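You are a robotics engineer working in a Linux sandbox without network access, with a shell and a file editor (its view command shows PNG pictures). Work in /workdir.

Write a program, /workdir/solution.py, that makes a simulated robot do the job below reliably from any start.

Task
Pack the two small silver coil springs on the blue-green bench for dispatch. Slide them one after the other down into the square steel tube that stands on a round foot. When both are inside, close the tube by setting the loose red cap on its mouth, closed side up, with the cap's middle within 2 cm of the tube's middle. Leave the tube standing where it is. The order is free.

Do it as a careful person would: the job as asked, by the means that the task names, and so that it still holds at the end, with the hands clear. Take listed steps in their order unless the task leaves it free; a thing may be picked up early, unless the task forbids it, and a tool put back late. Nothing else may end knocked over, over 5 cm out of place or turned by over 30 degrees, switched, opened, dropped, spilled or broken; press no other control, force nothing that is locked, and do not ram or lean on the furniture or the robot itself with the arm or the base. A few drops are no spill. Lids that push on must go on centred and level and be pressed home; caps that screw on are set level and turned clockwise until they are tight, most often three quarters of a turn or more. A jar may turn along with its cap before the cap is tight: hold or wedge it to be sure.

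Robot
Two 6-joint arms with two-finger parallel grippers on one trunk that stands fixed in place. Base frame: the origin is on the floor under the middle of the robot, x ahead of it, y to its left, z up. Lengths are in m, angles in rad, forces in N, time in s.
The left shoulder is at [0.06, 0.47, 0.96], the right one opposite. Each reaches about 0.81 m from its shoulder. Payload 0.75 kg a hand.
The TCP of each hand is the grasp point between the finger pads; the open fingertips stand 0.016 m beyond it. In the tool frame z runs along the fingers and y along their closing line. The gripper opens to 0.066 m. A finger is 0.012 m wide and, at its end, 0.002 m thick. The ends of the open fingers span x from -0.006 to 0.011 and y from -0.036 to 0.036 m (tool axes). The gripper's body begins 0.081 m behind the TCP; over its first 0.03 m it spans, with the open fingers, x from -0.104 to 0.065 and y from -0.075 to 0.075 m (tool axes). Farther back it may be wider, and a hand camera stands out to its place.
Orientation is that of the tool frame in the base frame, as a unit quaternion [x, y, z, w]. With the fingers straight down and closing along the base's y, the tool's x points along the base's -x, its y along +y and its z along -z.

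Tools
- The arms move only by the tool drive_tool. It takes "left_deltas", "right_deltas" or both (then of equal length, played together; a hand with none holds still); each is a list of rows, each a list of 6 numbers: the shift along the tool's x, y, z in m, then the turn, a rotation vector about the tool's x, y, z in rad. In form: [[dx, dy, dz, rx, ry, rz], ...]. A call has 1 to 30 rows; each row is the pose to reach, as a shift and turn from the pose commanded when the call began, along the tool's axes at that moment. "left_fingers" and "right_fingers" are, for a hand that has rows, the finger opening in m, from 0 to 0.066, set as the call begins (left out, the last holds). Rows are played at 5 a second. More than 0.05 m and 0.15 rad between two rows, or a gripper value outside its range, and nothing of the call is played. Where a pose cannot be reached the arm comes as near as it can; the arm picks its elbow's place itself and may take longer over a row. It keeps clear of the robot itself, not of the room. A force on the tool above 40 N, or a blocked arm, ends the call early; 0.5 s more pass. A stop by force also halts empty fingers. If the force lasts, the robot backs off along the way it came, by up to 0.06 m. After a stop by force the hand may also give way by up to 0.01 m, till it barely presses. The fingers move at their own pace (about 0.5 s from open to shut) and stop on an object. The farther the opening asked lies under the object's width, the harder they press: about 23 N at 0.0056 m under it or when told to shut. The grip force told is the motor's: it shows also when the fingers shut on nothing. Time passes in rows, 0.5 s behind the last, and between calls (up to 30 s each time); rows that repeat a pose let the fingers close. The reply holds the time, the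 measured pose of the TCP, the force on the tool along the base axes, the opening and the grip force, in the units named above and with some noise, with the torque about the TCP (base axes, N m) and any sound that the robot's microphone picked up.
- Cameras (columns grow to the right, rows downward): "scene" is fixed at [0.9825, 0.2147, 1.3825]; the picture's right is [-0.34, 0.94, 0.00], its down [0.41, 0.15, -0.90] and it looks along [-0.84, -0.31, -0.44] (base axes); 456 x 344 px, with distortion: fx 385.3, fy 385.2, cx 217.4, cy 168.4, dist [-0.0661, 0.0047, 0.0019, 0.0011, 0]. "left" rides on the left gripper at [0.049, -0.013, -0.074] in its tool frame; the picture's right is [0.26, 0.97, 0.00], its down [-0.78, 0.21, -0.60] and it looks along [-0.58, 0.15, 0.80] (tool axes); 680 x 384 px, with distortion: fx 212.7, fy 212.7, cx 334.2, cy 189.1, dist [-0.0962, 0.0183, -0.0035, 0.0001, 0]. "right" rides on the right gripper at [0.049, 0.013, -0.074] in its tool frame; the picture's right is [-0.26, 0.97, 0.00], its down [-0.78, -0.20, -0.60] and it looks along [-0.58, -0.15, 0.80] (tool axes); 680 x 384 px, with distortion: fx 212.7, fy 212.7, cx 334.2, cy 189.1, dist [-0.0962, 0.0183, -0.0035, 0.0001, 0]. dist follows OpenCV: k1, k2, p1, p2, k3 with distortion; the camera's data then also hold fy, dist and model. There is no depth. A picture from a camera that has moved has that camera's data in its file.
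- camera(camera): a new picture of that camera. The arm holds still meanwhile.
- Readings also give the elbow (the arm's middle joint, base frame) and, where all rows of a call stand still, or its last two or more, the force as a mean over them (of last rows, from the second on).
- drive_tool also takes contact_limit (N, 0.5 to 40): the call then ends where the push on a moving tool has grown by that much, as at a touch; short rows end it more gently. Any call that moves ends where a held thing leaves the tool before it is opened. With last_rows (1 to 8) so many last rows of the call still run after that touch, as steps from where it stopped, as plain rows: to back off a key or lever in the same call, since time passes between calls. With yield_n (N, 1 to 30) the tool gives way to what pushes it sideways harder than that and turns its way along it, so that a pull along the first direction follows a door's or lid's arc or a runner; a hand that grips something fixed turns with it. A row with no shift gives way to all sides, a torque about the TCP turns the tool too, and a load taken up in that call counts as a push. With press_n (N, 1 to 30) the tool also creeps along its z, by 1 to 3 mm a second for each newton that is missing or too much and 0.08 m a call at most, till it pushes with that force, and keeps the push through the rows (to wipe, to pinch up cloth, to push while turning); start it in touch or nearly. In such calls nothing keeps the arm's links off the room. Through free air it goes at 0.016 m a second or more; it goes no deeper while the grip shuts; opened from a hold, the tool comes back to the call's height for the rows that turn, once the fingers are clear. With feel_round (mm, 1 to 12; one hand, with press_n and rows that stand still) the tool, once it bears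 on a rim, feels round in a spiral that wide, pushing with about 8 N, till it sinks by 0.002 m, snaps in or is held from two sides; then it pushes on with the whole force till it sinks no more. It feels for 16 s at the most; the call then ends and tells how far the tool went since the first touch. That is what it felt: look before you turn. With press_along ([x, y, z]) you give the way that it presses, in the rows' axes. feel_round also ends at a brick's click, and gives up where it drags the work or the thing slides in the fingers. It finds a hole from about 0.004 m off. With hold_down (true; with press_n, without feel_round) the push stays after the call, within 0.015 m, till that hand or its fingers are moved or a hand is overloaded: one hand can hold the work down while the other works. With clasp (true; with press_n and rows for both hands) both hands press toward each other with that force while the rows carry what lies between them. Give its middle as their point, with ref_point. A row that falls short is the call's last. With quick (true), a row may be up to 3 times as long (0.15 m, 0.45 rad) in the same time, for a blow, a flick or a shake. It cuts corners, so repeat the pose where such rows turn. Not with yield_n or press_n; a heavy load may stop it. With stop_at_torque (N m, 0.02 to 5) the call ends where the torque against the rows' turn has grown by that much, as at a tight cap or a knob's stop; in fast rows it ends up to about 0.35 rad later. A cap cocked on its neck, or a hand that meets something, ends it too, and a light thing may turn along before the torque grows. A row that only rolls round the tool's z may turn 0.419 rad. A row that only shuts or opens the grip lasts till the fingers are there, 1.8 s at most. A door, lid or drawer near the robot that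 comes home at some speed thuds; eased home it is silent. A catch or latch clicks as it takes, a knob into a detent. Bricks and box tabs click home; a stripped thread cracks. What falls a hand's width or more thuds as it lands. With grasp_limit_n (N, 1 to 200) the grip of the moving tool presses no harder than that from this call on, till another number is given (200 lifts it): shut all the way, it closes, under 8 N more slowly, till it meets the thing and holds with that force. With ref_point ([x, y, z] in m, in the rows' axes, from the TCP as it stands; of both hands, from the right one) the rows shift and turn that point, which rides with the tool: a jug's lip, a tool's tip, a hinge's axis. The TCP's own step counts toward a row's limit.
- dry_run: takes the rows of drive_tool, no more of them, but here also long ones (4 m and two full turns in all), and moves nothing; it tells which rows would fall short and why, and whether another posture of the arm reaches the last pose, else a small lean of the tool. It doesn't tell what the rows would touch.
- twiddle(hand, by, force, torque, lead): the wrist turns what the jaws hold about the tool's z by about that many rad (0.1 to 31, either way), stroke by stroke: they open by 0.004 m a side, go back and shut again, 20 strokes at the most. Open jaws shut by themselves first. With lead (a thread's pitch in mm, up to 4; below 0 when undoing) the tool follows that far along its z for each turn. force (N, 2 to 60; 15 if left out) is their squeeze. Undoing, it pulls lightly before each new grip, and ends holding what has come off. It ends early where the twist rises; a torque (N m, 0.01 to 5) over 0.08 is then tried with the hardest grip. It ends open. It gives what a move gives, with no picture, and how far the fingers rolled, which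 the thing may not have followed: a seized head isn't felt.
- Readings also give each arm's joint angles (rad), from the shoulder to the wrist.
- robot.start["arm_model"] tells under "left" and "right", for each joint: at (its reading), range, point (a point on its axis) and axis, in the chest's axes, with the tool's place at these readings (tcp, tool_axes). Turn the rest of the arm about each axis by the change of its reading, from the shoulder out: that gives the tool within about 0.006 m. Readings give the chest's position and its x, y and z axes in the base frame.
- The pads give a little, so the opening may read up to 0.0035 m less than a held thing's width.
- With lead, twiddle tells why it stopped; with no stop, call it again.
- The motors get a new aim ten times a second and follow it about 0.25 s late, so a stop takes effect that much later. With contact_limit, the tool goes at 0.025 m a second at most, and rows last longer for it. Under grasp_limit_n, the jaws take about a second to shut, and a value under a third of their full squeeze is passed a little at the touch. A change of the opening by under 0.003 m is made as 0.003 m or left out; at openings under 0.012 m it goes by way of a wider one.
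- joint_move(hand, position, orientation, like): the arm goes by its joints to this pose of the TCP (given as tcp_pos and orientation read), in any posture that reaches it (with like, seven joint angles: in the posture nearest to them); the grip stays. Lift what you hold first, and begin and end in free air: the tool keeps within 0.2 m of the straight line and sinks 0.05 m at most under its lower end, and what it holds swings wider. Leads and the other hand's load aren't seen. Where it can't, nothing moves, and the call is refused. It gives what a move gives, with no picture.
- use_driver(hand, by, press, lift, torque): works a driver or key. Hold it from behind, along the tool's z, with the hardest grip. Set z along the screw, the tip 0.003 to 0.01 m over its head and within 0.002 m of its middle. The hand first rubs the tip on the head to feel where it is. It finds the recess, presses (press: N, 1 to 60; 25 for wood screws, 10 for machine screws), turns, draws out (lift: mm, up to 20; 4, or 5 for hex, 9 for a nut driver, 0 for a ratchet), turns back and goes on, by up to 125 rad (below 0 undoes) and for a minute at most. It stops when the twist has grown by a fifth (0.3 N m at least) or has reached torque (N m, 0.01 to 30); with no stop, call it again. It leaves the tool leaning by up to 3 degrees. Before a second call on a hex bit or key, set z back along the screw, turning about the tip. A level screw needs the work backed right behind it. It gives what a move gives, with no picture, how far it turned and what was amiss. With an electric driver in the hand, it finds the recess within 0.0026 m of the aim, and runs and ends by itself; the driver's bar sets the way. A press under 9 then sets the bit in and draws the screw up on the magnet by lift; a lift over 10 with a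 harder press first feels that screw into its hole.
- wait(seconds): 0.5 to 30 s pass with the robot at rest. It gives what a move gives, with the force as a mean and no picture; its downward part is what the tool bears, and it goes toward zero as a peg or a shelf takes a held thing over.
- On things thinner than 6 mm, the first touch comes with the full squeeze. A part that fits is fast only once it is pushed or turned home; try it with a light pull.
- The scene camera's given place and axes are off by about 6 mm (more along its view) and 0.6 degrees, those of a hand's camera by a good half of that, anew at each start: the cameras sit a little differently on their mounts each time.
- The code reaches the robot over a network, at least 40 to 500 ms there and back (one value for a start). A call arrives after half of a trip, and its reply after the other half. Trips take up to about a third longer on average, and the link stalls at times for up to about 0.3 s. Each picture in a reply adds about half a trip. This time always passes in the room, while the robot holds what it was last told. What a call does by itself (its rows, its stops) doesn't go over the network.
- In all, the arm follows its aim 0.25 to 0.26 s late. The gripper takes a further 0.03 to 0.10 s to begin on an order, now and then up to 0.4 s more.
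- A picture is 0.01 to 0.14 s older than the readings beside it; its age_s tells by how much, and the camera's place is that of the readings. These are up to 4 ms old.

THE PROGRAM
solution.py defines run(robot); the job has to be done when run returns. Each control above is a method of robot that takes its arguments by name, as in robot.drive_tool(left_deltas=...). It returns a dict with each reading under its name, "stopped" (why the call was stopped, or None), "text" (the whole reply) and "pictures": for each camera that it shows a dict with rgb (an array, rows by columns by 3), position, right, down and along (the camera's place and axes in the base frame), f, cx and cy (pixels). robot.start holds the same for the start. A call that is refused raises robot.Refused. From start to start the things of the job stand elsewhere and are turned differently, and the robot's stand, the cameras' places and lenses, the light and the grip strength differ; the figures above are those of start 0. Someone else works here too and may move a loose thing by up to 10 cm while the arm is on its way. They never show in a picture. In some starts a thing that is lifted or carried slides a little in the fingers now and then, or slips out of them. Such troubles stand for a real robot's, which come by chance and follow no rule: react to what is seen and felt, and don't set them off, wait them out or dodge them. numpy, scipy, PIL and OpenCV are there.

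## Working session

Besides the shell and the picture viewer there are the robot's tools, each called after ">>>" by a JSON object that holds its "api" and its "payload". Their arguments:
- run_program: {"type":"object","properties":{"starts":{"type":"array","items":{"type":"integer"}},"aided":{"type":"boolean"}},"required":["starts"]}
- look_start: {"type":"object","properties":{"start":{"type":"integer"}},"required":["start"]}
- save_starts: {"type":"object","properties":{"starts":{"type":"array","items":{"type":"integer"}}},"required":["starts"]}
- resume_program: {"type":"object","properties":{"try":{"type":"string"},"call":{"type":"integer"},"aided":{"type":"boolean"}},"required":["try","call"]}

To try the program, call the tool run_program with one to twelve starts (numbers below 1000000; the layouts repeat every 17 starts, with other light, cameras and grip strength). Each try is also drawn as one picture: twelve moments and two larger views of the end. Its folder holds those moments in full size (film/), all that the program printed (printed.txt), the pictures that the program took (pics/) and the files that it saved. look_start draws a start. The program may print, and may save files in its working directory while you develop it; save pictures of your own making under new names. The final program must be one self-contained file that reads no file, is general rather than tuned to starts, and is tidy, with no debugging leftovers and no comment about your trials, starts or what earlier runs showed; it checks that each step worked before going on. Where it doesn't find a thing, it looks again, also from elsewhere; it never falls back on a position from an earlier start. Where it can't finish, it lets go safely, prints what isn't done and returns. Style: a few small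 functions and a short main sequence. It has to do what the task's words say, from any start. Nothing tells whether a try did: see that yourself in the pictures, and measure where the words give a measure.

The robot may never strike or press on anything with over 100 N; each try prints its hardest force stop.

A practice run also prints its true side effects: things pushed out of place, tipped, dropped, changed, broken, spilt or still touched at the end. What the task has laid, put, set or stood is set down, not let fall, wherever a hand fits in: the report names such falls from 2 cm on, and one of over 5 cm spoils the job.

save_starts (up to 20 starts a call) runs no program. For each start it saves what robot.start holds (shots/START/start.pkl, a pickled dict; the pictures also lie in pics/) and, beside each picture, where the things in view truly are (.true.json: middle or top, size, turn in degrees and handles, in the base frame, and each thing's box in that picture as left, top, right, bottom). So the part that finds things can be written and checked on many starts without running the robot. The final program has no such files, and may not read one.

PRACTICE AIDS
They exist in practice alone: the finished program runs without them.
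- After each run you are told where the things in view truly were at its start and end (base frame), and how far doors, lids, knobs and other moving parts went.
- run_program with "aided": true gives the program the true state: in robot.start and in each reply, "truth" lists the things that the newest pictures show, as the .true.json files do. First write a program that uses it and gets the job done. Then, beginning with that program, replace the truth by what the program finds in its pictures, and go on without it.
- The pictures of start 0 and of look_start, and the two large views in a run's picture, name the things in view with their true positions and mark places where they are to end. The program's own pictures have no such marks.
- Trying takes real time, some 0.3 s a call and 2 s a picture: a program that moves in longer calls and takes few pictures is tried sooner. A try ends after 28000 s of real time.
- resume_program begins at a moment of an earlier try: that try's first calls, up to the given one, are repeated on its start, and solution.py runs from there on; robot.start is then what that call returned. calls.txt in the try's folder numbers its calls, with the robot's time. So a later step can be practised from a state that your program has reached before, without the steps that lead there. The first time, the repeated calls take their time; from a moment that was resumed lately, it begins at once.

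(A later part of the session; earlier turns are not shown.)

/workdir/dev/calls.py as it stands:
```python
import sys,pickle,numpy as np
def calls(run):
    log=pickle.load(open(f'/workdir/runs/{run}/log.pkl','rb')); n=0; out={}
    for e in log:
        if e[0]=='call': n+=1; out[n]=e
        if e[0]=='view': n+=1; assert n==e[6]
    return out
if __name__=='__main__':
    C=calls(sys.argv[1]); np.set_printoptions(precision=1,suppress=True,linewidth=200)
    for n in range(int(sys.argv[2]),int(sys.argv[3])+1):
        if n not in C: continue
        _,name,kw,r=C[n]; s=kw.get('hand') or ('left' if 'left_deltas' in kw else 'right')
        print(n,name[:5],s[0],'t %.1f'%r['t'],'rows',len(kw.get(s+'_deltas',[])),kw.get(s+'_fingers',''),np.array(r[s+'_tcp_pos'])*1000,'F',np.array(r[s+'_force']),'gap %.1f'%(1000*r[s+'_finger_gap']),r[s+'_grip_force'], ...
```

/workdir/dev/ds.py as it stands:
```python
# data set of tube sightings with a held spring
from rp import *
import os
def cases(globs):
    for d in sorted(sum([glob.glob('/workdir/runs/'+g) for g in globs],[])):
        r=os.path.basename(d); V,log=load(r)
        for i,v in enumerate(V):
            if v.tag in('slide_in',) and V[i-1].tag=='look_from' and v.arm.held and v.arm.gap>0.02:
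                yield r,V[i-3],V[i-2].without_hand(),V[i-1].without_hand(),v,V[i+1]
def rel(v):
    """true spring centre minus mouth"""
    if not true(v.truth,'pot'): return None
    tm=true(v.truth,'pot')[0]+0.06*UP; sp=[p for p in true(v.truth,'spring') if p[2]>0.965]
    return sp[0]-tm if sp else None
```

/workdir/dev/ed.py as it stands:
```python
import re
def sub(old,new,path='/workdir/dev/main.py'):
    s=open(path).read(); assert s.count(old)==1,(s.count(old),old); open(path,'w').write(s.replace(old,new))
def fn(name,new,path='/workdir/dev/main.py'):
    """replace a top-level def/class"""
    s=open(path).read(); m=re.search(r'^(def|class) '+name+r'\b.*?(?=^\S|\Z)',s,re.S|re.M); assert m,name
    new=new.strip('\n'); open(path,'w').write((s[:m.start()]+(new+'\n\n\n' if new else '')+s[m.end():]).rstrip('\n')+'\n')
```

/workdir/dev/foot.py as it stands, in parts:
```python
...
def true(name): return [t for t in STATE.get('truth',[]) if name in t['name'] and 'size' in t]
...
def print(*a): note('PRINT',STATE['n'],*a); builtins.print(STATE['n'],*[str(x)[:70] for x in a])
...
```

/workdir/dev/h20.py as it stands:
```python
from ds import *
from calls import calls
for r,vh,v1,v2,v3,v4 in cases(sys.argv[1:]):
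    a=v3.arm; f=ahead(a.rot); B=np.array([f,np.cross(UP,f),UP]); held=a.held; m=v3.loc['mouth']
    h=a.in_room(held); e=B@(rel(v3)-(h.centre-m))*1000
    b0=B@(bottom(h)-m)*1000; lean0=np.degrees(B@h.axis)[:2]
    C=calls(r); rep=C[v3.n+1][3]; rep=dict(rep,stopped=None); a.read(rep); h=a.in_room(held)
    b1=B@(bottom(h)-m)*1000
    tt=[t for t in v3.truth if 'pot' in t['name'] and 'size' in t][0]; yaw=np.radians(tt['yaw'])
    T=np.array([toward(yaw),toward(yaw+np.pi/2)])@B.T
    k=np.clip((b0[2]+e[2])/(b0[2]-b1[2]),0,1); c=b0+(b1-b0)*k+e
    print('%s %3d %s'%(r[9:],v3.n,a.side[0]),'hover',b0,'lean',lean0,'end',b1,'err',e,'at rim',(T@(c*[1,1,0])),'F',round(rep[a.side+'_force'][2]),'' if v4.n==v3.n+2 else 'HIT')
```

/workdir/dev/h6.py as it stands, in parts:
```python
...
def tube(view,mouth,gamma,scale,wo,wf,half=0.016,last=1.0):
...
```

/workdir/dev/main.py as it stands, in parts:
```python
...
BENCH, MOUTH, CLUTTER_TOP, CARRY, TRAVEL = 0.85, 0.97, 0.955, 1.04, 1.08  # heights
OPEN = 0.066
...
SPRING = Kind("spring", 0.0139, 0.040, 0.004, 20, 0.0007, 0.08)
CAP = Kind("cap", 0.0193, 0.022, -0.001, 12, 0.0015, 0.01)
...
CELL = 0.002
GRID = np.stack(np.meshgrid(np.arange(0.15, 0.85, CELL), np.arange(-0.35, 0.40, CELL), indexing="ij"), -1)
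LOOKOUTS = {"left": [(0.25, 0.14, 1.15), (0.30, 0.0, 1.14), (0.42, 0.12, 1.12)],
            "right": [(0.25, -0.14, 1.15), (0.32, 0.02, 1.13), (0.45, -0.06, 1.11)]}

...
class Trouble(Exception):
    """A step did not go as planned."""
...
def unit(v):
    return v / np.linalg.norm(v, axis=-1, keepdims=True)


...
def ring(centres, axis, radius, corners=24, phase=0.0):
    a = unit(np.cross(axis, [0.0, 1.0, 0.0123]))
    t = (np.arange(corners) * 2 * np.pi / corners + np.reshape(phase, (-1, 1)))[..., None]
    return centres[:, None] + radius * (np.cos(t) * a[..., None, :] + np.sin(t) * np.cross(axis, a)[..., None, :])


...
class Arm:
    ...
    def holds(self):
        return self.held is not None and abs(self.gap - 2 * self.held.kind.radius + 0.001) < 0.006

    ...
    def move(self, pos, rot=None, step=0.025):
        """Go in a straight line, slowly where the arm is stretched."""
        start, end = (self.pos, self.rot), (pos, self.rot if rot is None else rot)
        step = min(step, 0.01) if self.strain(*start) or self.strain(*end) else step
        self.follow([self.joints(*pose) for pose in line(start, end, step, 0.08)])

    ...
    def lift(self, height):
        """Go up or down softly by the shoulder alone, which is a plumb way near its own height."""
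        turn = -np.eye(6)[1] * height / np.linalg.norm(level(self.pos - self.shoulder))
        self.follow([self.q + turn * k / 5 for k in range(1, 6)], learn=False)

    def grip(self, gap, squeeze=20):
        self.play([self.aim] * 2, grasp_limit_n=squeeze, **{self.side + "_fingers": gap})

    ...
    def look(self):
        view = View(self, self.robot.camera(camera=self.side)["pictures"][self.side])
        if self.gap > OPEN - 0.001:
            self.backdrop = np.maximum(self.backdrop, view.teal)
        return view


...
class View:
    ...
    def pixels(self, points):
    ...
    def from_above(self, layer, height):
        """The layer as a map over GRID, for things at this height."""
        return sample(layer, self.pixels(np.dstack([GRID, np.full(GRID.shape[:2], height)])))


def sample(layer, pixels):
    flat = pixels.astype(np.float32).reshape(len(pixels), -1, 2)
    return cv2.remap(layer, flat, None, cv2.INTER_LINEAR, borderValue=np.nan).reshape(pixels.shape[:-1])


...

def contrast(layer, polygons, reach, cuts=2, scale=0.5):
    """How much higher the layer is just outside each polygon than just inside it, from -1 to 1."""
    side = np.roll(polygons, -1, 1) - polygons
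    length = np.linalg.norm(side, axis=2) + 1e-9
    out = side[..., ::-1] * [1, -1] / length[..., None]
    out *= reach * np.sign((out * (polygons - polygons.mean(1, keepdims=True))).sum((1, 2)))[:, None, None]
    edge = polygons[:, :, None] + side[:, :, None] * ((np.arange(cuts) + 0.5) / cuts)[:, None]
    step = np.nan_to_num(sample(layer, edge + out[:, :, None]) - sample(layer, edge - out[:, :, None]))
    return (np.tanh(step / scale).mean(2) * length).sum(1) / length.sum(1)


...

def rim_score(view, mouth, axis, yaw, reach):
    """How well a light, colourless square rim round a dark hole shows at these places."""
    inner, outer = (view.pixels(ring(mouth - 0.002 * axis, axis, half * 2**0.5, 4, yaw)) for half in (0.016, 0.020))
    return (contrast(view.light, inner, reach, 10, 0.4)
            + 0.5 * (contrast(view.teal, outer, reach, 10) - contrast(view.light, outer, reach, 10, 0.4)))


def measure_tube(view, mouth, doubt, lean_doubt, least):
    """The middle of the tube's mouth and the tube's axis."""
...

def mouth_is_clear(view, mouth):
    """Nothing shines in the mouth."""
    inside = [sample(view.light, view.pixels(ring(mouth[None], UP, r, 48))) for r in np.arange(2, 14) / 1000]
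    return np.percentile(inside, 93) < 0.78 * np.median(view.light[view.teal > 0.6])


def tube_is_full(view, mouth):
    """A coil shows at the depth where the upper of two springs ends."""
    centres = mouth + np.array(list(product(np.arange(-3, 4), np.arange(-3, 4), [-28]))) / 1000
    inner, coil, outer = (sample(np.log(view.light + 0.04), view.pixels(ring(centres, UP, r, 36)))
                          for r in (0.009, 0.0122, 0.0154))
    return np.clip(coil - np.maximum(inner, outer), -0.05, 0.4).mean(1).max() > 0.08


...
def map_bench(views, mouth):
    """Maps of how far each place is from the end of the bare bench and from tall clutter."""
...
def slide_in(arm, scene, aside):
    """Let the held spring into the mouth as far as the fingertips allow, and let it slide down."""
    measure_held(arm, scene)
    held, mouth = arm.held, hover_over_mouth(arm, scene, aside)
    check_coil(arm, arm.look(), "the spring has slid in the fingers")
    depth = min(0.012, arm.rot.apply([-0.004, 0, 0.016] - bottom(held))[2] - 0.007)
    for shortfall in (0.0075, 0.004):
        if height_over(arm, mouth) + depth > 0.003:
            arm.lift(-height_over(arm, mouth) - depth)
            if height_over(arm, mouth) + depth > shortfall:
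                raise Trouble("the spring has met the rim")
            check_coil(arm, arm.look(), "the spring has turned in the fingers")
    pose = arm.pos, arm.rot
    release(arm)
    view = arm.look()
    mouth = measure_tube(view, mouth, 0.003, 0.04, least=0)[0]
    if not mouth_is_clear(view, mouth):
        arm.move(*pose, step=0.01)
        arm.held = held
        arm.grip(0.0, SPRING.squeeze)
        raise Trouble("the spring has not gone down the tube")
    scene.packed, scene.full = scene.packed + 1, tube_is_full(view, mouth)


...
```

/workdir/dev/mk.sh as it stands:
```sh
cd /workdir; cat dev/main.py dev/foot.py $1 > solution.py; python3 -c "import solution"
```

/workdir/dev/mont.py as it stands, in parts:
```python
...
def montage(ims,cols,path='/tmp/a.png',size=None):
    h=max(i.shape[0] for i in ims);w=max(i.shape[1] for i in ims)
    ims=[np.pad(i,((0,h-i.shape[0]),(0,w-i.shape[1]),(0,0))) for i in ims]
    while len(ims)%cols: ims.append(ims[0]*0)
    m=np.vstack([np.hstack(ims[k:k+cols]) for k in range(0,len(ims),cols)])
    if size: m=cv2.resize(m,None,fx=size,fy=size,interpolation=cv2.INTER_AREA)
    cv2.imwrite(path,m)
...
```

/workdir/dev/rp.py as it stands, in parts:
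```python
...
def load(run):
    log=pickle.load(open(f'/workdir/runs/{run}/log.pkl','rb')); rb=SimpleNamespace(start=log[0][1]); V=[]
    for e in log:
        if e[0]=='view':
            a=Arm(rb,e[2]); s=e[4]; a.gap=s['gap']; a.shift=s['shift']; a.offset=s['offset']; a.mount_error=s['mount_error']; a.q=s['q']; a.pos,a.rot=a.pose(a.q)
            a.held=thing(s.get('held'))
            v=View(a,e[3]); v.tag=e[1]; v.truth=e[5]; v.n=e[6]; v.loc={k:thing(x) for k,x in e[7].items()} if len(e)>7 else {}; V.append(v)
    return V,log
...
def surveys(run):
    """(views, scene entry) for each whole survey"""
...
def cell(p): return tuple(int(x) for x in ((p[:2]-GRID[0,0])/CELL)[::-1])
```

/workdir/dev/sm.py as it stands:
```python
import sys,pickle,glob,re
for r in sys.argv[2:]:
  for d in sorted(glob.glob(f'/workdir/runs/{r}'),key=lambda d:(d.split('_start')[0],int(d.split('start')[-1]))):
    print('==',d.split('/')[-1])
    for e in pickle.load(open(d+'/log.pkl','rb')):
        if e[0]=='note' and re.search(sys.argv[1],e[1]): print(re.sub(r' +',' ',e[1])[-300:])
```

View /tmp/a.png

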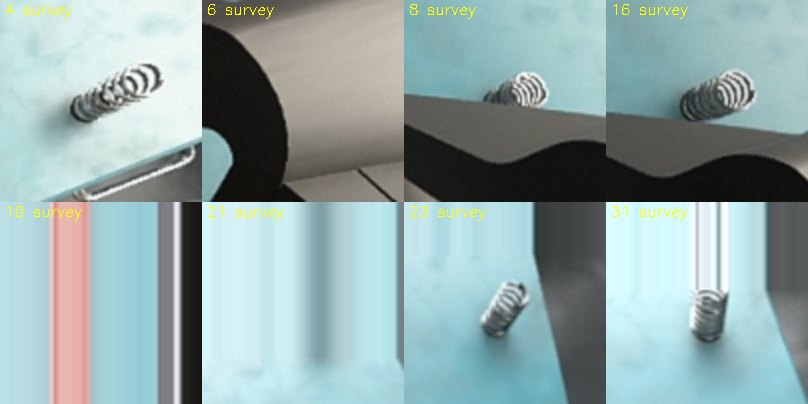

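```bash
cd /workdir/dev; python3 - <<'E'
import json,glob,numpy as np
R={}
for n in list(range(17))+list(range(400,440)):
    T={}
    for c in ('scene','left','right'):
        for t in json.load(open(f'/workdir/shots/{n}/pics/000_{c}.true.json'))['things']:
            if 'centre' in t and any(k in t['name'] for k in('spring','pot','lid')): T[(t['name'][-6:],)+tuple(t['centre'][:2])]=1
    R.setdefault(n%17,[]).append(sorted(T))
for k in sorted(R):
    print(k,R[k][0]); 
for r in R[5]: print(r)
E
python3 h20.py '015_start307' 2>&1 | tail -3; python3 sm.py 'TRUE|PRINT' 015_start307
```

```text
0 [('lid', 0.48, 0.04), ('od pot', 0.365, -0.013), ('spring', 0.465, 0.117), ('spring', 0.545, -0.079)]
1 [('lid', 0.53, 0.04), ('od pot', 0.429, 0.0), ('spring', 0.502, 0.092), ('spring', 0.543, -0.038)]
2 [('lid', 0.43, 0.09), ('od pot', 0.393, -0.02), ('spring', 0.33, 0.166), ('spring', 0.607, 0.014)]
3 [('lid', 0.43, -0.01), ('od pot', 0.364, -0.104), ('spring', 0.332, 0.101), ('spring', 0.587, -0.037)]
4 [('lid', 0.48, -0.01), ('od pot', 0.47, -0.104), ('spring', 0.469, 0.071), ('spring', 0.563, -0.051)]
5 [('lid', 0.53, -0.01), ('od pot', 0.438, -0.057), ('spring', 0.435, 0.048), ('spring', 0.665, -0.108)]
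6 [('lid', 0.48, 0.04), ('od pot', 0.42, -0.063), ('spring', 0.376, 0.202), ('spring', 0.55, 0.019)]
7 [('lid', 0.53, 0.09), ('od pot', 0.436, -0.024), ('spring', 0.504, 0.144), ('spring', 0.609, 0.012)]
8 [('lid', 0.48, 0.04), ('od pot', 0.374, -0.02), ('spring', 0.477, 0.121), ('spring', 0.637, -0.042)]
9 [('lid', 0.48, 0.04), ('od pot', 0.37, -0.063), ('spring', 0.399, 0.039), ('spring', 0.598, -0.069)]
10 [('lid', 0.43, 0.04), ('od pot', 0.355, -0.076), ('spring', 0.293, 0.02), ('spring', 0.465, -0.042)]
11 [('lid', 0.43, 0.04), ('od pot', 0.313, 0.003), ('spring', 0.347, 0.176), ('spring', 0.499, -0.006)]
12 [('lid', 0.48, 0.04), ('od pot', 0.42, -0.062), ('spring', 0.375, 0.128), ('spring', 0.576, -0.063)]
13 [('lid', 0.43, -0.01), ('od pot', 0.358, -0.119), ('spring', 0.294, 0.061), ('spring', 0.504, -0.006)]
14 [('lid', 0.43, 0.04), ('od pot', 0.314, -0.009), ('spring', 0.345, 0.164), ('spring', 0.592, -0.06)]
15 [('lid', 0.48, 0.04), ('od pot', 0.371, -0.066), ('spring', 0.435, 0.126), ('spring', 0.572, -0.072)]
16 [('lid', 0.43, -0.01), ('od pot', 0.344, -0.117), ('spring', 0.34, 0.136), ('spring', 0.557, -0.102)]
[('lid', 0.53, -0.01), ('od pot', 0.438, -0.057), ('spring', 0.435, 0.048), ('spring', 0.665, -0.108)]
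[('lid', 0.53, -0.01), ('od pot', 0.438, -0.057), ('spring', 0.435, 0.048), ('spring', 0.665, -0.108)]
[('lid', 0.53, -0.01), ('od pot', 0.438, -0.057), ('spring', 0.435, 0.048), ('spring', 0.665, -0.108)]
307  56 l hover [-0.2 -0.5  9.7] lean [-1.3  0.8] end [  0.8  -0.2 -14.8] err [-1.3  1.4  1.3] at rim [1.3 0.6] F 2 
307  89 r hover [-0.2 -0.5 11.9] lean [-1.4  0.2] end [ 3.  -1.2  3.7] err [ 2.9  0.1 -3.8] at rim [ 5.7 -1.7] F 6 HIT
307 104 r hover [-1.  -0.1 10. ] lean [-1.8  0.1] end [  0.2  -1.  -14.8] err [ 0.7 -0.2 -3. ] at rim [-0.  -0.6] F -8 
== 015_start307
 TRUE 56 slide_in spring [-1. 2. 31.] tilt 2 tube [429. 0.]
 TRUE 58 slide_in spring [0. 1. 7.] tilt 2 tube [429. 0.]
 TRUE 62 slide_in spring [ 1. 1. -86.] tilt 0 tube [430. 0.]
 TRUE 89 slide_in spring [ 1. 2. 28.] tilt 1 tube [430. 0.]
PRINT 90 Trying again: the spring has met the rim
 TRUE 104 slide_in spring [ 0. -1. 27.] tilt 2 tube [430. 0.]
 TRUE 106 slide_in spring [2. 1. 2.] tilt 1 tube [430. 0.]
 TRUE 110 slide_in spring [ 2. 1. -86.] tilt 0 spring [ -1. 0. -46.] tilt 0 tube [430. 0.]
 TRUE 139 seat_cap spring [ 2. 1. -86.] tilt 0 spring [ -1. 0. -46.] tilt 0 lid [ 1. -1. 11.] tilt 0 tube [430. 0.]
```

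```bash
cd /workdir/dev; cp main.py main_v4.py; python3 - <<'E'
from ed import *
fn('contrast','''
def side_steps(layer, polygons, reach, cuts, scale):
    """How much higher the layer is just outside each side of each polygon than just inside it, from -1 to 1."""
    side = np.roll(polygons, -1, 1) - polygons
    out = unit(side[..., ::-1] * [1, -1] + 1e-9)
    out *= reach * np.sign((out * (polygons - polygons.mean(1, keepdims=True))).sum((1, 2)))[:, None, None]
    edge = polygons[:, :, None] + side[:, :, None] * ((np.arange(cuts) + 0.5) / cuts)[:, None]
    step = np.nan_to_num(sample(layer, edge + out[:, :, None]) - sample(layer, edge - out[:, :, None]))
    return np.tanh(step / scale).mean(2)


def contrast(layer, polygons, reach, cuts=2, scale=0.5):
    """The mean step across each polygon's outline."""
    lengths = np.linalg.norm(np.roll(polygons, -1, 1) - polygons, axis=2) + 1e-9
    return np.average(side_steps(layer, polygons, reach, cuts, scale), 1, lengths)
''')
fn('rim_score','''
def rim_score(view, mouth, axis, yaw, reach):
    """How well a colourless square rim shows at these places; each side may mirror light or dark."""
    inner, outer = (view.pixels(ring(mouth - 0.002 * axis, axis, half * 2**0.5, 4, yaw)) for half in (0.016, 0.020))
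    lighter = np.array([side_steps(view.light, inner, reach, 10, 0.4), -side_steps(view.light, outer, reach, 10, 0.4)])
    return [1, 0.5] @ np.maximum(lighter, -0.7 * lighter).mean(2) + 0.5 * contrast(view.teal, outer, reach, 10)
''')
fn('mouth_is_clear','')
sub('''LOOKOUTS = {"left": [(0.25, 0.14, 1.15), (0.30, 0.0, 1.14), (0.42, 0.12, 1.12)],
            "right": [(0.25, -0.14, 1.15), (0.32, 0.02, 1.13), (0.45, -0.06, 1.11)]}''',
'''LOOKOUTS = {"left": [(0.25, 0.14, 1.15), (0.30, 0.0, 1.14), (0.54, 0.10, 1.09), (0.42, 0.12, 1.12)],
            "right": [(0.25, -0.14, 1.15), (0.32, 0.02, 1.13), (0.56, -0.15, 1.09), (0.45, -0.06, 1.11)]}''')
fn('release','''
def loosen(arm):
    """Open a little and see that the fingers have come free."""
    kind = arm.held.kind
    for _ in range(3):
        arm.grip(2 * kind.radius + 0.011)
        if arm.gap > 2 * kind.radius + 0.007:
            return
        arm.grip(0.0, kind.squeeze)
        arm.lift(0.006)
    raise Trouble("the fingers do not open")


def release(arm):
    """Let go and draw the fingers off upward."""
    loosen(arm)
    arm.held = None
    arm.lift(0.04)
    arm.grip(OPEN)
''')
sub('''    pose = arm.pos, arm.rot
    release(arm)
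    view = arm.look()
    mouth = measure_tube(view, mouth, 0.003, 0.04, least=0)[0]
    if not mouth_is_clear(view, mouth):
        arm.move(*pose, step=0.01)
        arm.held = held
        arm.grip(0.0, SPRING.squeeze)
        raise Trouble("the spring has not gone down the tube")
    scene.packed, scene.full = scene.packed + 1, tube_is_full(view, mouth)
''','''    loosen(arm)
    arm.grip(SPRING.radius, SPRING.squeeze)
    if arm.holds():
        raise Trouble("the spring has not gone down the tube")
    release(arm)
    view = arm.look()
    scene.packed += 1
    scene.full = tube_is_full(view, measure_tube(view, mouth, 0.003, 0.04, least=0)[0])
''')
E
sed -i 's/\]\[-8:\]/][-10:]/' rp.py; sh mk.sh; awk 'length>120' main.py; grep -n "held" main.py | sed -n 1,5p; grep -n "def slide_in" -A24 main.py
```

```text
119:        self.parked, self.held, self.held_view = False, None, None  # held: a Thing in tool axes
194:    def in_room(self, held):
195:        return Thing(held.kind, self.pos + self.rot.apply(held.centre), self.rot.apply(held.axis))
198:        return self.held is not None and abs(self.gap - 2 * self.held.kind.radius + 0.001) < 0.006
304:        if arm.held:
775:def slide_in(arm, scene, aside):
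776-    """Let the held spring into the mouth as far as the fingertips allow, and let it slide down."""
777-    measure_held(arm, scene)
778-    held, mouth = arm.held, hover_over_mouth(arm, scene, aside)
779-    check_coil(arm, arm.look(), "the spring has slid in the fingers")
780-    depth = min(0.012, arm.rot.apply([-0.004, 0, 0.016] - bottom(held))[2] - 0.007)
781-    for shortfall in (0.0075, 0.004):
782-        if height_over(arm, mouth) + depth > 0.003:
783-            arm.lift(-height_over(arm, mouth) - depth)
784-            if height_over(arm, mouth) + depth > shortfall:
785-                raise Trouble("the spring has met the rim")
786-            check_coil(arm, arm.look(), "the spring has turned in the fingers")
787-    loosen(arm)
788-    arm.grip(SPRING.radius, SPRING.squeeze)
789-    if arm.holds():
790-        raise Trouble("the spring has not gone down the tube")
791-    release(arm)
792-    view = arm.look()
793-    scene.packed += 1
794-    scene.full = tube_is_full(view, measure_tube(view, mouth, 0.003, 0.04, least=0)[0])
795-
796-
797-def seat_cap(arm, scene, aside):
798-    """Set the held cap on the mouth and see that it has stayed there."""
799-    measure_held(arm, scene)
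```

>>> {"api": "run_program", "payload": {"starts": [309,311,403,406,411,412,416,426,427,431,437,439], "aided": true}}

```text
start 309: the program ran to its end; ended at 223 s after 139 calls; force stops 0; side effects: none; picture: runs/018_start309/film.png
truly, at the start (base frame, m): medium coil spring middle [0.332, 0.101, 0.87], turned 29.0 degrees; rod pot middle [0.364, -0.104, 0.91], turned 158.0 degrees; medium coil spring middle [0.587, -0.037, 0.87], turned 121.0 degrees; lid middle [0.43, -0.01, 0.861], turned 0.0 degrees; empty small spool middle [0.455, 0.18, 0.9], turned -134.0 degrees; empty small spool middle [0.57, 0.18, 0.9], turned -167.0 degrees; small wire spool middle [0.42, 0.455, 1.027], turned 102.0 degrees; hand winder supply pin middle [0.42, 0.455, 0.963], turned to 0.0 degrees (shut 0.0, open 360.0)
truly, at the end (base frame, m): rod pot middle [0.364, -0.103, 0.91], turned 158.0 degrees; lid middle [0.365, -0.104, 0.981], turned -7.0 degrees; small wire spool middle [0.42, 0.455, 1.027], turned 102.0 degrees; hand winder supply pin middle [0.42, 0.455, 0.963], turned to 0.0 degrees (shut 0.0, open 360.0); empty small spool middle [0.455, 0.18, 0.9], turned -134.0 degrees; hand winder reset button middle [0.55, 0.355, 0.91], slid to -0.0 (shut 0.0, open 0.004); hand winder take-up pin middle [0.62, 0.455, 0.964], turned to 0.0 degrees (shut 0.0, open 360.0); empty small spool middle [0.57, 0.18, 0.9], turned -167.0 degrees
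truly, parts that move: hand winder supply pin turns from 0 (shut) to 360 (open) degrees: 0 at the start, 0 to 0 on the way, 0 at the end; hand winder reset button slides from 0 (shut) to 4 (open) mm: -0 at the start, -0 to -0 on the way, -0 at the end; hand winder take-up pin turns from 0 (shut) to 360 (open) degrees: 0 at the start, 0 to 0 on the way, 0 at the end; hand winder crank handle turns from 0 (shut) to 360 (open) degrees: 0 at the start, 0 to 0 on the way, 0 at the end; setter bench shims drawer slides from 0 (shut) to 392 (open) mm: 0 at the start, 0 to 0 on the way, 0 at the end

start 311: the program ran to its end; ended at 529 s after 308 calls; force stops 0; side effects: none; picture: runs/018_start311/film.png
truly, at the start (base frame, m): medium coil spring middle [0.435, 0.048, 0.87], turned -178.0 degrees; rod pot middle [0.438, -0.057, 0.91], turned -111.0 degrees; medium coil spring middle [0.665, -0.108, 0.87], turned -35.0 degrees; lid middle [0.53, -0.01, 0.861], turned 0.0 degrees; empty small spool middle [0.555, 0.18, 0.9], turned -134.0 degrees
truly, at the end (base frame, m): rod pot middle [0.438, -0.058, 0.91], turned -111.0 degrees; lid middle [0.437, -0.059, 0.981], turned -4.0 degrees; small wire spool middle [0.52, 0.455, 1.027], turned 102.0 degrees; hand winder supply pin middle [0.52, 0.455, 0.963], turned to 0.0 degrees (shut 0.0, open 360.0); empty small spool middle [0.555, 0.18, 0.9], turned -134.0 degrees
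truly, parts that move: hand winder supply pin turns from 0 (shut) to 360 (open) degrees: 0 at the start, 0 to 0 on the way, 0 at the end; hand winder reset button slides from 0 (shut) to 4 (open) mm: -0 at the start, -0 to -0 on the way, -0 at the end; hand winder crank handle turns from 0 (shut) to 360 (open) degrees: 0 at the start, 0 to 0 on the way, 0 at the end; hand winder take-up pin turns from 0 (shut) to 360 (open) degrees: 0 at the start, 0 to 0 on the way, 0 at the end; setter bench shims drawer slides from 0 (shut) to 392 (open) mm: 0 at the start, 0 to 0 on the way, 0 at the end
47 Looking again: there is no room to reach the tube in this grip
105 Looking again: there is no room to reach the tube in this grip
162 Looking again: there is no room to reach the tube in this grip

start 403: the program ran to its end; ended at 242 s after 131 calls; force stops 0; side effects: none; picture: runs/018_start403/film.png
truly, at the start (base frame, m): medium coil spring middle [0.375, 0.128, 0.87], turned -129.0 degrees; rod pot middle [0.42, -0.062, 0.91], turned 35.0 degrees; medium coil spring middle [0.576, -0.063, 0.87], turned -89.0 degrees; lid middle [0.48, 0.04, 0.861], turned 0.0 degrees; empty small spool middle [0.505, 0.23, 0.9], turned -134.0 degrees
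truly, at the end (base frame, m): rod pot middle [0.42, -0.062, 0.91], turned 35.0 degrees; lid middle [0.42, -0.062, 0.981], turned -8.0 degrees; small wire spool middle [0.47, 0.505, 1.027], turned 102.0 degrees; hand winder supply pin middle [0.47, 0.505, 0.963], turned to 0.0 degrees (shut 0.0, open 360.0); empty small spool middle [0.505, 0.23, 0.9], turned -134.0 degrees; hand winder reset button middle [0.6, 0.405, 0.91], slid to -0.0 (shut 0.0, open 0.004)
truly, parts that move: hand winder supply pin turns from 0 (shut) to 360 (open) degrees: 0 at the start, 0 to 0 on the way, 0 at the end; hand winder reset button slides from 0 (shut) to 4 (open) mm: -0 at the start, -0 to -0 on the way, -0 at the end; hand winder crank handle turns from 0 (shut) to 360 (open) degrees: 0 at the start, 0 to 0 on the way, 0 at the end; hand winder take-up pin turns from 0 (shut) to 360 (open) degrees: 0 at the start, 0 to 0 on the way, 0 at the end; setter bench shims drawer slides from 0 (shut) to 392 (open) mm: 0 at the start, 0 to 0 on the way, 0 at the end

start 406: the program ran to its end; ended at 215 s after 136 calls; force stops 0; side effects: none; picture: runs/018_start406/film.png
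truly, at the start (base frame, m): medium coil spring middle [0.435, 0.126, 0.87], turned 54.0 degrees; rod pot middle [0.371, -0.066, 0.91], turned -122.0 degrees; medium coil spring middle [0.572, -0.072, 0.87], turned -28.0 degrees; lid middle [0.48, 0.04, 0.861], turned 0.0 degrees; empty small spool middle [0.505, 0.23, 0.9], turned -134.0 degrees
truly, at the end (base frame, m): rod pot middle [0.371, -0.065, 0.91], turned -122.0 degrees; lid middle [0.37, -0.064, 0.981], turned -26.0 degrees; small wire spool middle [0.47, 0.505, 1.027], turned 102.0 degrees; hand winder supply pin middle [0.47, 0.505, 0.963], turned to 0.0 degrees (shut 0.0, open 360.0); empty small spool middle [0.505, 0.23, 0.9], turned -134.0 degrees; hand winder reset button middle [0.6, 0.405, 0.91], slid to -0.0 (shut 0.0, open 0.004)
truly, parts that move: hand winder supply pin turns from 0 (shut) to 360 (open) degrees: 0 at the start, 0 to 0 on the way, 0 at the end; hand winder reset button slides from 0 (shut) to 4 (open) mm: -0 at the start, -0 to -0 on the way, -0 at the end; hand winder crank handle turns from 0 (shut) to 360 (open) degrees: 0 at the start, 0 to 0 on the way, 0 at the end; hand winder take-up pin turns from 0 (shut) to 360 (open) degrees: 0 at the start, 0 to 0 on the way, 0 at the end; setter bench shims drawer slides from 0 (shut) to 392 (open) mm: 0 at the start, 0 to 0 on the way, 0 at the end

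start 411: the program ran to its end; ended at 235 s after 138 calls; force stops 0; side effects: none; picture: runs/018_start411/film.png
truly, at the start (base frame, m): medium coil spring middle [0.332, 0.101, 0.87], turned 29.0 degrees; rod pot middle [0.364, -0.104, 0.91], turned 158.0 degrees; medium coil spring middle [0.587, -0.037, 0.87], turned 121.0 degrees; lid middle [0.43, -0.01, 0.861], turned 0.0 degrees; empty small spool middle [0.455, 0.18, 0.9], turned -134.0 degrees; empty small spool middle [0.57, 0.18, 0.9], turned -167.0 degrees; small wire spool middle [0.42, 0.455, 1.027], turned 102.0 degrees; hand winder supply pin middle [0.42, 0.455, 0.963], turned to 0.0 degrees (shut 0.0, open 360.0)
truly, at the end (base frame, m): medium coil spring middle [0.363, -0.102, 0.884], turned -9.0 degrees; rod pot middle [0.364, -0.104, 0.91], turned 158.0 degrees; lid middle [0.364, -0.106, 0.981], turned -6.0 degrees; small wire spool middle [0.42, 0.455, 1.027], turned 102.0 degrees; hand winder supply pin middle [0.42, 0.455, 0.963], turned to 0.0 degrees (shut 0.0, open 360.0); empty small spool middle [0.455, 0.18, 0.9], turned -134.0 degrees; hand winder reset button middle [0.55, 0.355, 0.91], slid to -0.0 (shut 0.0, open 0.004); hand winder take-up pin middle [0.62, 0.455, 0.964], turned to 0.0 degrees (shut 0.0, open 360.0); empty small spool middle [0.57, 0.18, 0.9], turned -167.0 degrees
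truly, parts that move: hand winder supply pin turns from 0 (shut) to 360 (open) degrees: 0 at the start, 0 to 0 on the way, 0 at the end; hand winder reset button slides from 0 (shut) to 4 (open) mm: -0 at the start, -0 to -0 on the way, -0 at the end; hand winder take-up pin turns from 0 (shut) to 360 (open) degrees: 0 at the start, 0 to 0 on the way, 0 at the end; hand winder crank handle turns from 0 (shut) to 360 (open) degrees: 0 at the start, 0 to 0 on the way, 0 at the end; setter bench shims drawer slides from 0 (shut) to 392 (open) mm: 0 at the start, 0 to 0 on the way, 0 at the end

start 412: the program ran to its end; ended at 226 s after 136 calls; force stops 0; side effects: none; picture: runs/018_start412/film.png
truly, at the start (base frame, m): medium coil spring middle [0.469, 0.071, 0.87], turned -156.0 degrees; rod pot middle [0.47, -0.104, 0.91], turned -114.0 degrees; medium coil spring middle [0.563, -0.051, 0.87], turned 101.0 degrees; lid middle [0.48, -0.01, 0.861], turned 0.0 degrees; empty small spool middle [0.505, 0.18, 0.9], turned -134.0 degrees; empty small spool middle [0.62, 0.18, 0.9], turned -167.0 degrees; small wire spool middle [0.47, 0.455, 1.027], turned 102.0 degrees
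truly, at the end (base frame, m): medium coil spring middle [0.471, -0.104, 0.884], turned 161.0 degrees; rod pot middle [0.47, -0.104, 0.91], turned -114.0 degrees; medium coil spring middle [0.468, -0.105, 0.924], turned 89.0 degrees; lid middle [0.47, -0.104, 0.981], turned 21.0 degrees; small wire spool middle [0.47, 0.455, 1.027], turned 102.0 degrees; hand winder supply pin middle [0.47, 0.455, 0.963], turned to 0.0 degrees (shut 0.0, open 360.0); empty small spool middle [0.505, 0.18, 0.9], turned -134.0 degrees; hand winder reset button middle [0.6, 0.355, 0.91], slid to -0.0 (shut 0.0, open 0.004)
truly, parts that move: hand winder supply pin turns from 0 (shut) to 360 (open) degrees: 0 at the start, 0 to 0 on the way, 0 at the end; hand winder reset button slides from 0 (shut) to 4 (open) mm: -0 at the start, -0 to -0 on the way, -0 at the end; hand winder crank handle turns from 0 (shut) to 360 (open) degrees: 0 at the start, 0 to 0 on the way, 0 at the end; hand winder take-up pin turns from 0 (shut) to 360 (open) degrees: 0 at the start, 0 to 0 on the way, 0 at the end

start 416: the program ran to its end; ended at 260 s after 141 calls; force stops 0; side effects: none; picture: runs/018_start416/film.png
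truly, at the start (base frame, m): medium coil spring middle [0.477, 0.121, 0.87], turned -140.0 degrees; rod pot middle [0.374, -0.02, 0.91], turned -13.0 degrees; medium coil spring middle [0.637, -0.042, 0.87], turned 12.0 degrees; lid middle [0.48, 0.04, 0.861], turned 0.0 degrees; empty small spool middle [0.505, 0.23, 0.9], turned -134.0 degrees
truly, at the end (base frame, m): rod pot middle [0.373, -0.02, 0.91], turned -13.0 degrees; lid middle [0.374, -0.02, 0.981], turned -19.0 degrees; small wire spool middle [0.47, 0.505, 1.027], turned 102.0 degrees; hand winder supply pin middle [0.47, 0.505, 0.963], turned to 0.0 degrees (shut 0.0, open 360.0); empty small spool middle [0.505, 0.23, 0.9], turned -134.0 degrees; hand winder reset button middle [0.6, 0.405, 0.91], slid to -0.0 (shut 0.0, open 0.004)
truly, parts that move: hand winder supply pin turns from 0 (shut) to 360 (open) degrees: 0 at the start, 0 to 0 on the way, 0 at the end; hand winder reset button slides from 0 (shut) to 4 (open) mm: -0 at the start, -0 to -0 on the way, -0 at the end; hand winder crank handle turns from 0 (shut) to 360 (open) degrees: 0 at the start, 0 to 0 on the way, 0 at the end; hand winder take-up pin turns from 0 (shut) to 360 (open) degrees: 0 at the start, 0 to 0 on the way, 0 at the end; setter bench shims drawer slides from 0 (shut) to 392 (open) mm: 0 at the start, 0 to 0 on the way, 0 at the end

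start 426: the program ran to its end; ended at 236 s after 139 calls; force stops 0; side effects: none; picture: runs/018_start426/film.png
truly, at the start (base frame, m): medium coil spring middle [0.502, 0.092, 0.87], turned -168.0 degrees; rod pot middle [0.429, 0.0, 0.91], turned 79.0 degrees; medium coil spring middle [0.543, -0.038, 0.87], turned -153.0 degrees; lid middle [0.53, 0.04, 0.861], turned 0.0 degrees; empty small spool middle [0.555, 0.23, 0.9], turned -134.0 degrees; small wire spool middle [0.52, 0.505, 1.027], turned 102.0 degrees; hand winder supply pin middle [0.52, 0.505, 0.963], turned to 0.0 degrees (shut 0.0, open 360.0); empty small spool middle [0.67, 0.23, 0.9], turned -167.0 degrees
truly, at the end (base frame, m): rod pot middle [0.429, 0.0, 0.91], turned 79.0 degrees; lid middle [0.428, 0.001, 0.981], turned -11.0 degrees; small wire spool middle [0.52, 0.505, 1.027], turned 102.0 degrees; hand winder supply pin middle [0.52, 0.505, 0.963], turned to 0.0 degrees (shut 0.0, open 360.0); empty small spool middle [0.555, 0.23, 0.9], turned -134.0 degrees
truly, parts that move: hand winder supply pin turns from 0 (shut) to 360 (open) degrees: 0 at the start, 0 to 0 on the way, 0 at the end; hand winder reset button slides from 0 (shut) to 4 (open) mm: -0 at the start, -0 to -0 on the way, -0 at the end; hand winder crank handle turns from 0 (shut) to 360 (open) degrees: 0 at the start, 0 to 0 on the way, 0 at the end

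start 427: the program ran to its end; ended at 216 s after 135 calls; force stops 0; side effects: none; picture: runs/018_start427/film.png
truly, at the start (base frame, m): medium coil spring middle [0.33, 0.166, 0.87], turned 71.0 degrees; rod pot middle [0.393, -0.02, 0.91], turned -41.0 degrees; medium coil spring middle [0.607, 0.014, 0.87], turned 153.0 degrees; lid middle [0.43, 0.09, 0.861], turned 0.0 degrees; empty small spool middle [0.455, 0.28, 0.9], turned -134.0 degrees; empty small spool middle [0.57, 0.28, 0.9], turned -167.0 degrees
truly, at the end (base frame, m): rod pot middle [0.393, -0.02, 0.91], turned -41.0 degrees; lid middle [0.394, -0.019, 0.981], turned -4.0 degrees; small wire spool middle [0.42, 0.555, 1.027], turned 102.0 degrees; empty small spool middle [0.455, 0.28, 0.9], turned -134.0 degrees; hand winder supply pin middle [0.42, 0.555, 0.963], turned to 0.0 degrees (shut 0.0, open 360.0); hand winder reset button middle [0.55, 0.455, 0.91], slid to -0.0 (shut 0.0, open 0.004); empty small spool middle [0.57, 0.28, 0.9], turned -167.0 degrees
truly, parts that move: hand winder supply pin turns from 0 (shut) to 360 (open) degrees: 0 at the start, 0 to 0 on the way, 0 at the end; hand winder reset button slides from 0 (shut) to 4 (open) mm: -0 at the start, -0 to -0 on the way, -0 at the end; hand winder crank handle turns from 0 (shut) to 360 (open) degrees: 0 at the start, 0 to 0 on the way, 0 at the end; setter bench shims drawer slides from 0 (shut) to 392 (open) mm: 0 at the start, 0 to 0 on the way, 0 at the end

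start 431: the program ran to its end; ended at 213 s after 138 calls; force stops 0; side effects: none; picture: runs/018_start431/film.png
truly, at the start (base frame, m): medium coil spring middle [0.376, 0.202, 0.87], turned -175.0 degrees; rod pot middle [0.42, -0.063, 0.91], turned 37.0 degrees; medium coil spring middle [0.55, 0.019, 0.87], turned 77.0 degrees; lid middle [0.48, 0.04, 0.861], turned 0.0 degrees; empty small spool middle [0.505, 0.23, 0.9], turned -134.0 degrees; small wire spool middle [0.47, 0.505, 1.027], turned 102.0 degrees
truly, at the end (base frame, m): rod pot middle [0.42, -0.063, 0.91], turned 37.0 degrees; lid middle [0.421, -0.063, 0.981], turned -13.0 degrees; small wire spool middle [0.47, 0.505, 1.027], turned 102.0 degrees; hand winder supply pin middle [0.47, 0.505, 0.963], turned to 0.0 degrees (shut 0.0, open 360.0); empty small spool middle [0.505, 0.23, 0.9], turned -134.0 degrees; hand winder reset button middle [0.6, 0.405, 0.91], slid to -0.0 (shut 0.0, open 0.004)
truly, parts that move: hand winder supply pin turns from 0 (shut) to 360 (open) degrees: 0 at the start, 0 to 0 on the way, 0 at the end; hand winder reset button slides from 0 (shut) to 4 (open) mm: -0 at the start, -0 to -0 on the way, -0 at the end; hand winder crank handle turns from 0 (shut) to 360 (open) degrees: 0 at the start, 0 to 0 on the way, 0 at the end; hand winder take-up pin turns from 0 (shut) to 360 (open) degrees: 0 at the start, 0 to 0 on the way, 0 at the end; setter bench shims drawer slides from 0 (shut) to 392 (open) mm: 0 at the start, 0 to 0 on the way, 0 at the end

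start 437: the program ran to its end; ended at 283 s after 174 calls; force stops 0; side effects: none; picture: runs/018_start437/film.png
truly, at the start (base frame, m): medium coil spring middle [0.375, 0.128, 0.87], turned -129.0 degrees; rod pot middle [0.42, -0.062, 0.91], turned 35.0 degrees; medium coil spring middle [0.576, -0.063, 0.87], turned -89.0 degrees; lid middle [0.48, 0.04, 0.861], turned 0.0 degrees; empty small spool middle [0.505, 0.23, 0.9], turned -134.0 degrees
truly, at the end (base frame, m): rod pot middle [0.42, -0.062, 0.91], turned 35.0 degrees; lid middle [0.421, -0.062, 0.981], turned -13.0 degrees; small wire spool middle [0.47, 0.505, 1.027], turned 102.0 degrees; hand winder supply pin middle [0.47, 0.505, 0.963], turned to 0.0 degrees (shut 0.0, open 360.0); empty small spool middle [0.505, 0.23, 0.9], turned -134.0 degrees; hand winder reset button middle [0.6, 0.405, 0.91], slid to -0.0 (shut 0.0, open 0.004)
truly, parts that move: hand winder supply pin turns from 0 (shut) to 360 (open) degrees: 0 at the start, 0 to 0 on the way, 0 at the end; hand winder reset button slides from 0 (shut) to 4 (open) mm: -0 at the start, -0 to -0 on the way, -0 at the end; hand winder crank handle turns from 0 (shut) to 360 (open) degrees: 0 at the start, 0 to 0 on the way, 0 at the end; hand winder take-up pin turns from 0 (shut) to 360 (open) degrees: 0 at the start, 0 to 0 on the way, 0 at the end; setter bench shims drawer slides from 0 (shut) to 392 (open) mm: 0 at the start, 0 to 0 on the way, 0 at the end
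37 Looking again: there is no room to take the spring

start 439: the program ran to its end; ended at 220 s after 136 calls; force stops 0; side effects: none; picture: runs/018_start439/film.png
truly, at the start (base frame, m): medium coil spring middle [0.345, 0.164, 0.87], turned 79.0 degrees; rod pot middle [0.314, -0.009, 0.91], turned 27.0 degrees; medium coil spring middle [0.592, -0.06, 0.87], turned 178.0 degrees; lid middle [0.43, 0.04, 0.861], turned 0.0 degrees; empty small spool middle [0.455, 0.23, 0.9], turned -134.0 degrees; empty small spool middle [0.57, 0.23, 0.9], turned -167.0 degrees; small wire spool middle [0.42, 0.505, 1.027], turned 102.0 degrees; hand winder supply pin middle [0.42, 0.505, 0.963], turned to 0.0 degrees (shut 0.0, open 360.0)
truly, at the end (base frame, m): rod pot middle [0.314, -0.009, 0.91], turned 27.0 degrees; lid middle [0.314, -0.01, 0.981], turned -21.0 degrees; small wire spool middle [0.42, 0.505, 1.027], turned 102.0 degrees; hand winder supply pin middle [0.42, 0.505, 0.963], turned to 0.0 degrees (shut 0.0, open 360.0); empty small spool middle [0.455, 0.23, 0.9], turned -134.0 degrees; hand winder reset button middle [0.55, 0.405, 0.91], slid to -0.0 (shut 0.0, open 0.004); empty small spool middle [0.57, 0.23, 0.9], turned -167.0 degrees; hand winder take-up pin middle [0.62, 0.505, 0.964], turned to 0.0 degrees (shut 0.0, open 360.0)
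truly, parts that move: hand winder supply pin turns from 0 (shut) to 360 (open) degrees: 0 at the start, 0 to 0 on the way, 0 at the end; hand winder take-up pin turns from 0 (shut) to 360 (open) degrees: 0 at the start, 0 to 0 on the way, 0 at the end; hand winder crank handle turns from 0 (shut) to 360 (open) degrees: 0 at the start, 0 to 0 on the way, 0 at the end; hand winder reset button slides from 0 (shut) to 4 (open) mm: -0 at the start, -0 to -0 on the way, -0 at the end; setter bench shims drawer slides from 0 (shut) to 392 (open) mm: 0 at the start, 0 to 0 on the way, 0 at the end
```

```bash
cd /workdir/dev; cat > ok.py <<'E'
import sys,pickle,glob,re,numpy as np
for d in sorted(glob.glob('/workdir/runs/'+sys.argv[1])):
    L=pickle.load(open(d+'/log.pkl','rb')); N=[e[1] for e in L if e[0]=='note']
    t=[re.sub(r' +',' ',n) for n in N if 'TRUE' in n and 'seat_cap' in n]
    print(d.split('/')[-1], re.sub(r' tilt 0|\.| TRUE| seat_cap| tube.*','',t[-1]) if t else 'NO CAP', '| prints',sum('PRINT' in n for n in N),'sounds',sum('SOUND' in n for n in N))
E
python3 ok.py '018_*'; python3 sm.py 'scene|plan|PRINT' 018_start311 018_start437
```

```text
018_start309  136 spring [ 0 2 -86] spring [ -1 1 -46] lid [ 1 -1 11] | prints 0 sounds 0
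018_start311  304 spring [ -1 -1 -86] spring [ 0 2 -46] lid [-1 -1 11] | prints 3 sounds 0
018_start403  128 spring [ -2 1 -86] spring [ 0 1 -46] lid [ 0 0 11] | prints 0 sounds 0
018_start406  133 spring [ -2 0 -86] spring [ -1 1 -46] lid [-1 1 11] | prints 0 sounds 0
018_start411  135 spring [ -1 2 -86] spring [ 0 1 -46] lid [ 0 -2 11] | prints 0 sounds 0
018_start412  133 spring [ 1 0 -86] spring [ -2 -1 -46] lid [ 0 0 11] | prints 0 sounds 0
018_start416  138 spring [ -2 -1 -86] spring [ -1 2 -46] lid [ 1 0 11] | prints 0 sounds 0
018_start426  136 spring [ -1 -1 -86] spring [ 1 1 -46] lid [-1 1 11] | prints 0 sounds 0
018_start427  132 spring [ 0 -1 -86] spring [ -2 0 -46] lid [ 1 1 11] | prints 0 sounds 0
018_start431  135 spring [ 0 2 -86] spring [ 1 -1 -46] lid [ 1 0 11] | prints 0 sounds 0
018_start437  171 spring [ 1 0 -86] spring [ -1 0 -46] lid [ 1 0 11] | prints 1 sounds 0
018_start439  133 spring [ 2 0 -86] spring [ -1 -2 -46] lid [ 0 -1 11] | prints 0 sounds 0
== 018_start311
scene 37 [439.9 -58.6 970. ] [array([ 664., -108.]), array([430., 44.]), array([532., -16.])] full False packed 0
plan spring left pitch 20 q5 1.88 stretch 0.537 gap -2 full False
PRINT 47 Looking again: there is no room to reach the tube in this grip
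plan down [484.5 36.6 888.7] pitch 20 q5 -2.60 stretch 0.554 gap 14
scene 95 [437. -61.1 970. ] [array([ 664., -108.]), array([484., 36.]), array([528., -16.])] full False packed 0
plan spring left pitch 20 q5 -2.47 stretch 0.556 gap 13 full False
PRINT 105 Looking again: there is no room to reach the tube in this grip
plan down [437.8 84.8 887.3] pitch 20 q5 -2.01 stretch 0.511 gap 4
scene 152 [437.2 -61.1 970. ] [array([ 664., -112.]), array([434., 88.]), array([528., -14.])] full False packed 0
plan spring left pitch 23 q5 -1.77 stretch 0.510 gap 2 full False
PRINT 162 Looking again: there is no room to reach the tube in this grip
plan down [413. 204.3 887.6] pitch 23 q5 -1.85 stretch 0.410 gap 27
scene 208 [436.7 -60.9 970. ] [array([ 662., -106.]), array([414., 206.]), array([526., -14.])] full False packed 0
plan spring left pitch 41 q5 -1.07 stretch 0.447 gap 9 full False
plan spring right pitch 44 q5 -2.64 stretch 0.584 gap 31 full False
plan cap left pitch 41 q5 -2.31 stretch 0.548 gap 14 full True
== 018_start437
scene 37 [419.1 -66.1 970. ] [array([576., -66.]), array([374., 124.]), array([478., 36.])] full False packed 0
PRINT 37 Looking again: there is no room to take the spring
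scene 72 [419. -66.4 970. ] [array([574., -66.]), array([372., 126.]), array([478., 36.])] full False packed 0
plan spring right pitch 41 q5 -2.61 stretch 0.555 gap 38 full False
plan spring right pitch 38 q5 2.23 stretch 0.559 gap 36 full False
plan cap left pitch 41 q5 2.37 stretch 0.481 gap 25 full True
```

```bash
cd /workdir/dev; cat > m1.py <<'E'
from rp import *
ims=[]
for r,k in eval(sys.argv[1]):
    S,e=list(surveys(r))[k]
    if r<'018': S=S[-8:]
    bare,cl=map_bench(S,e[2]); second,best=np.sort([np.nan_to_num(v.from_above(v.teal, BENCH)) for v in S], 0)[-2:]
    im=np.dstack([best.clip(0,1)*255,second.clip(0,1)*255,best*0]).astype(np.uint8)
    im[(cl<0)&(cl>-0.004)]=(0,0,255)
    for p in e[3]+e[4]+[e[2]]: cv2.circle(im,cell(p),7,(0,255,255),1)
    for v in S:
        for t in v.truth:
            if 'empty small' in t['name']: cv2.circle(im,cell(np.array(t['centre'])),int(t['size'][0]/2/CELL),(255,255,255),1)
    ims.append(lab(im[::-1,::-1],f'{r} {k}'))
montage(ims,3,size=1.1)
E
python3 m1.py "[('015_start311',0),('018_start311',0),('018_start311',1),('018_start437',0),('018_start437',1),('018_start403',0)]"; python3 sm.py 'plan' 015_start311
```

```text
== 015_start311
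plan spring left pitch 41 q5 -2.23 stretch 0.440 gap 29 full False
plan spring right pitch 44 q5 2.65 stretch 0.588 gap 31 full False
plan cap left pitch 41 q5 -2.35 stretch 0.552 gap 14 full True
```

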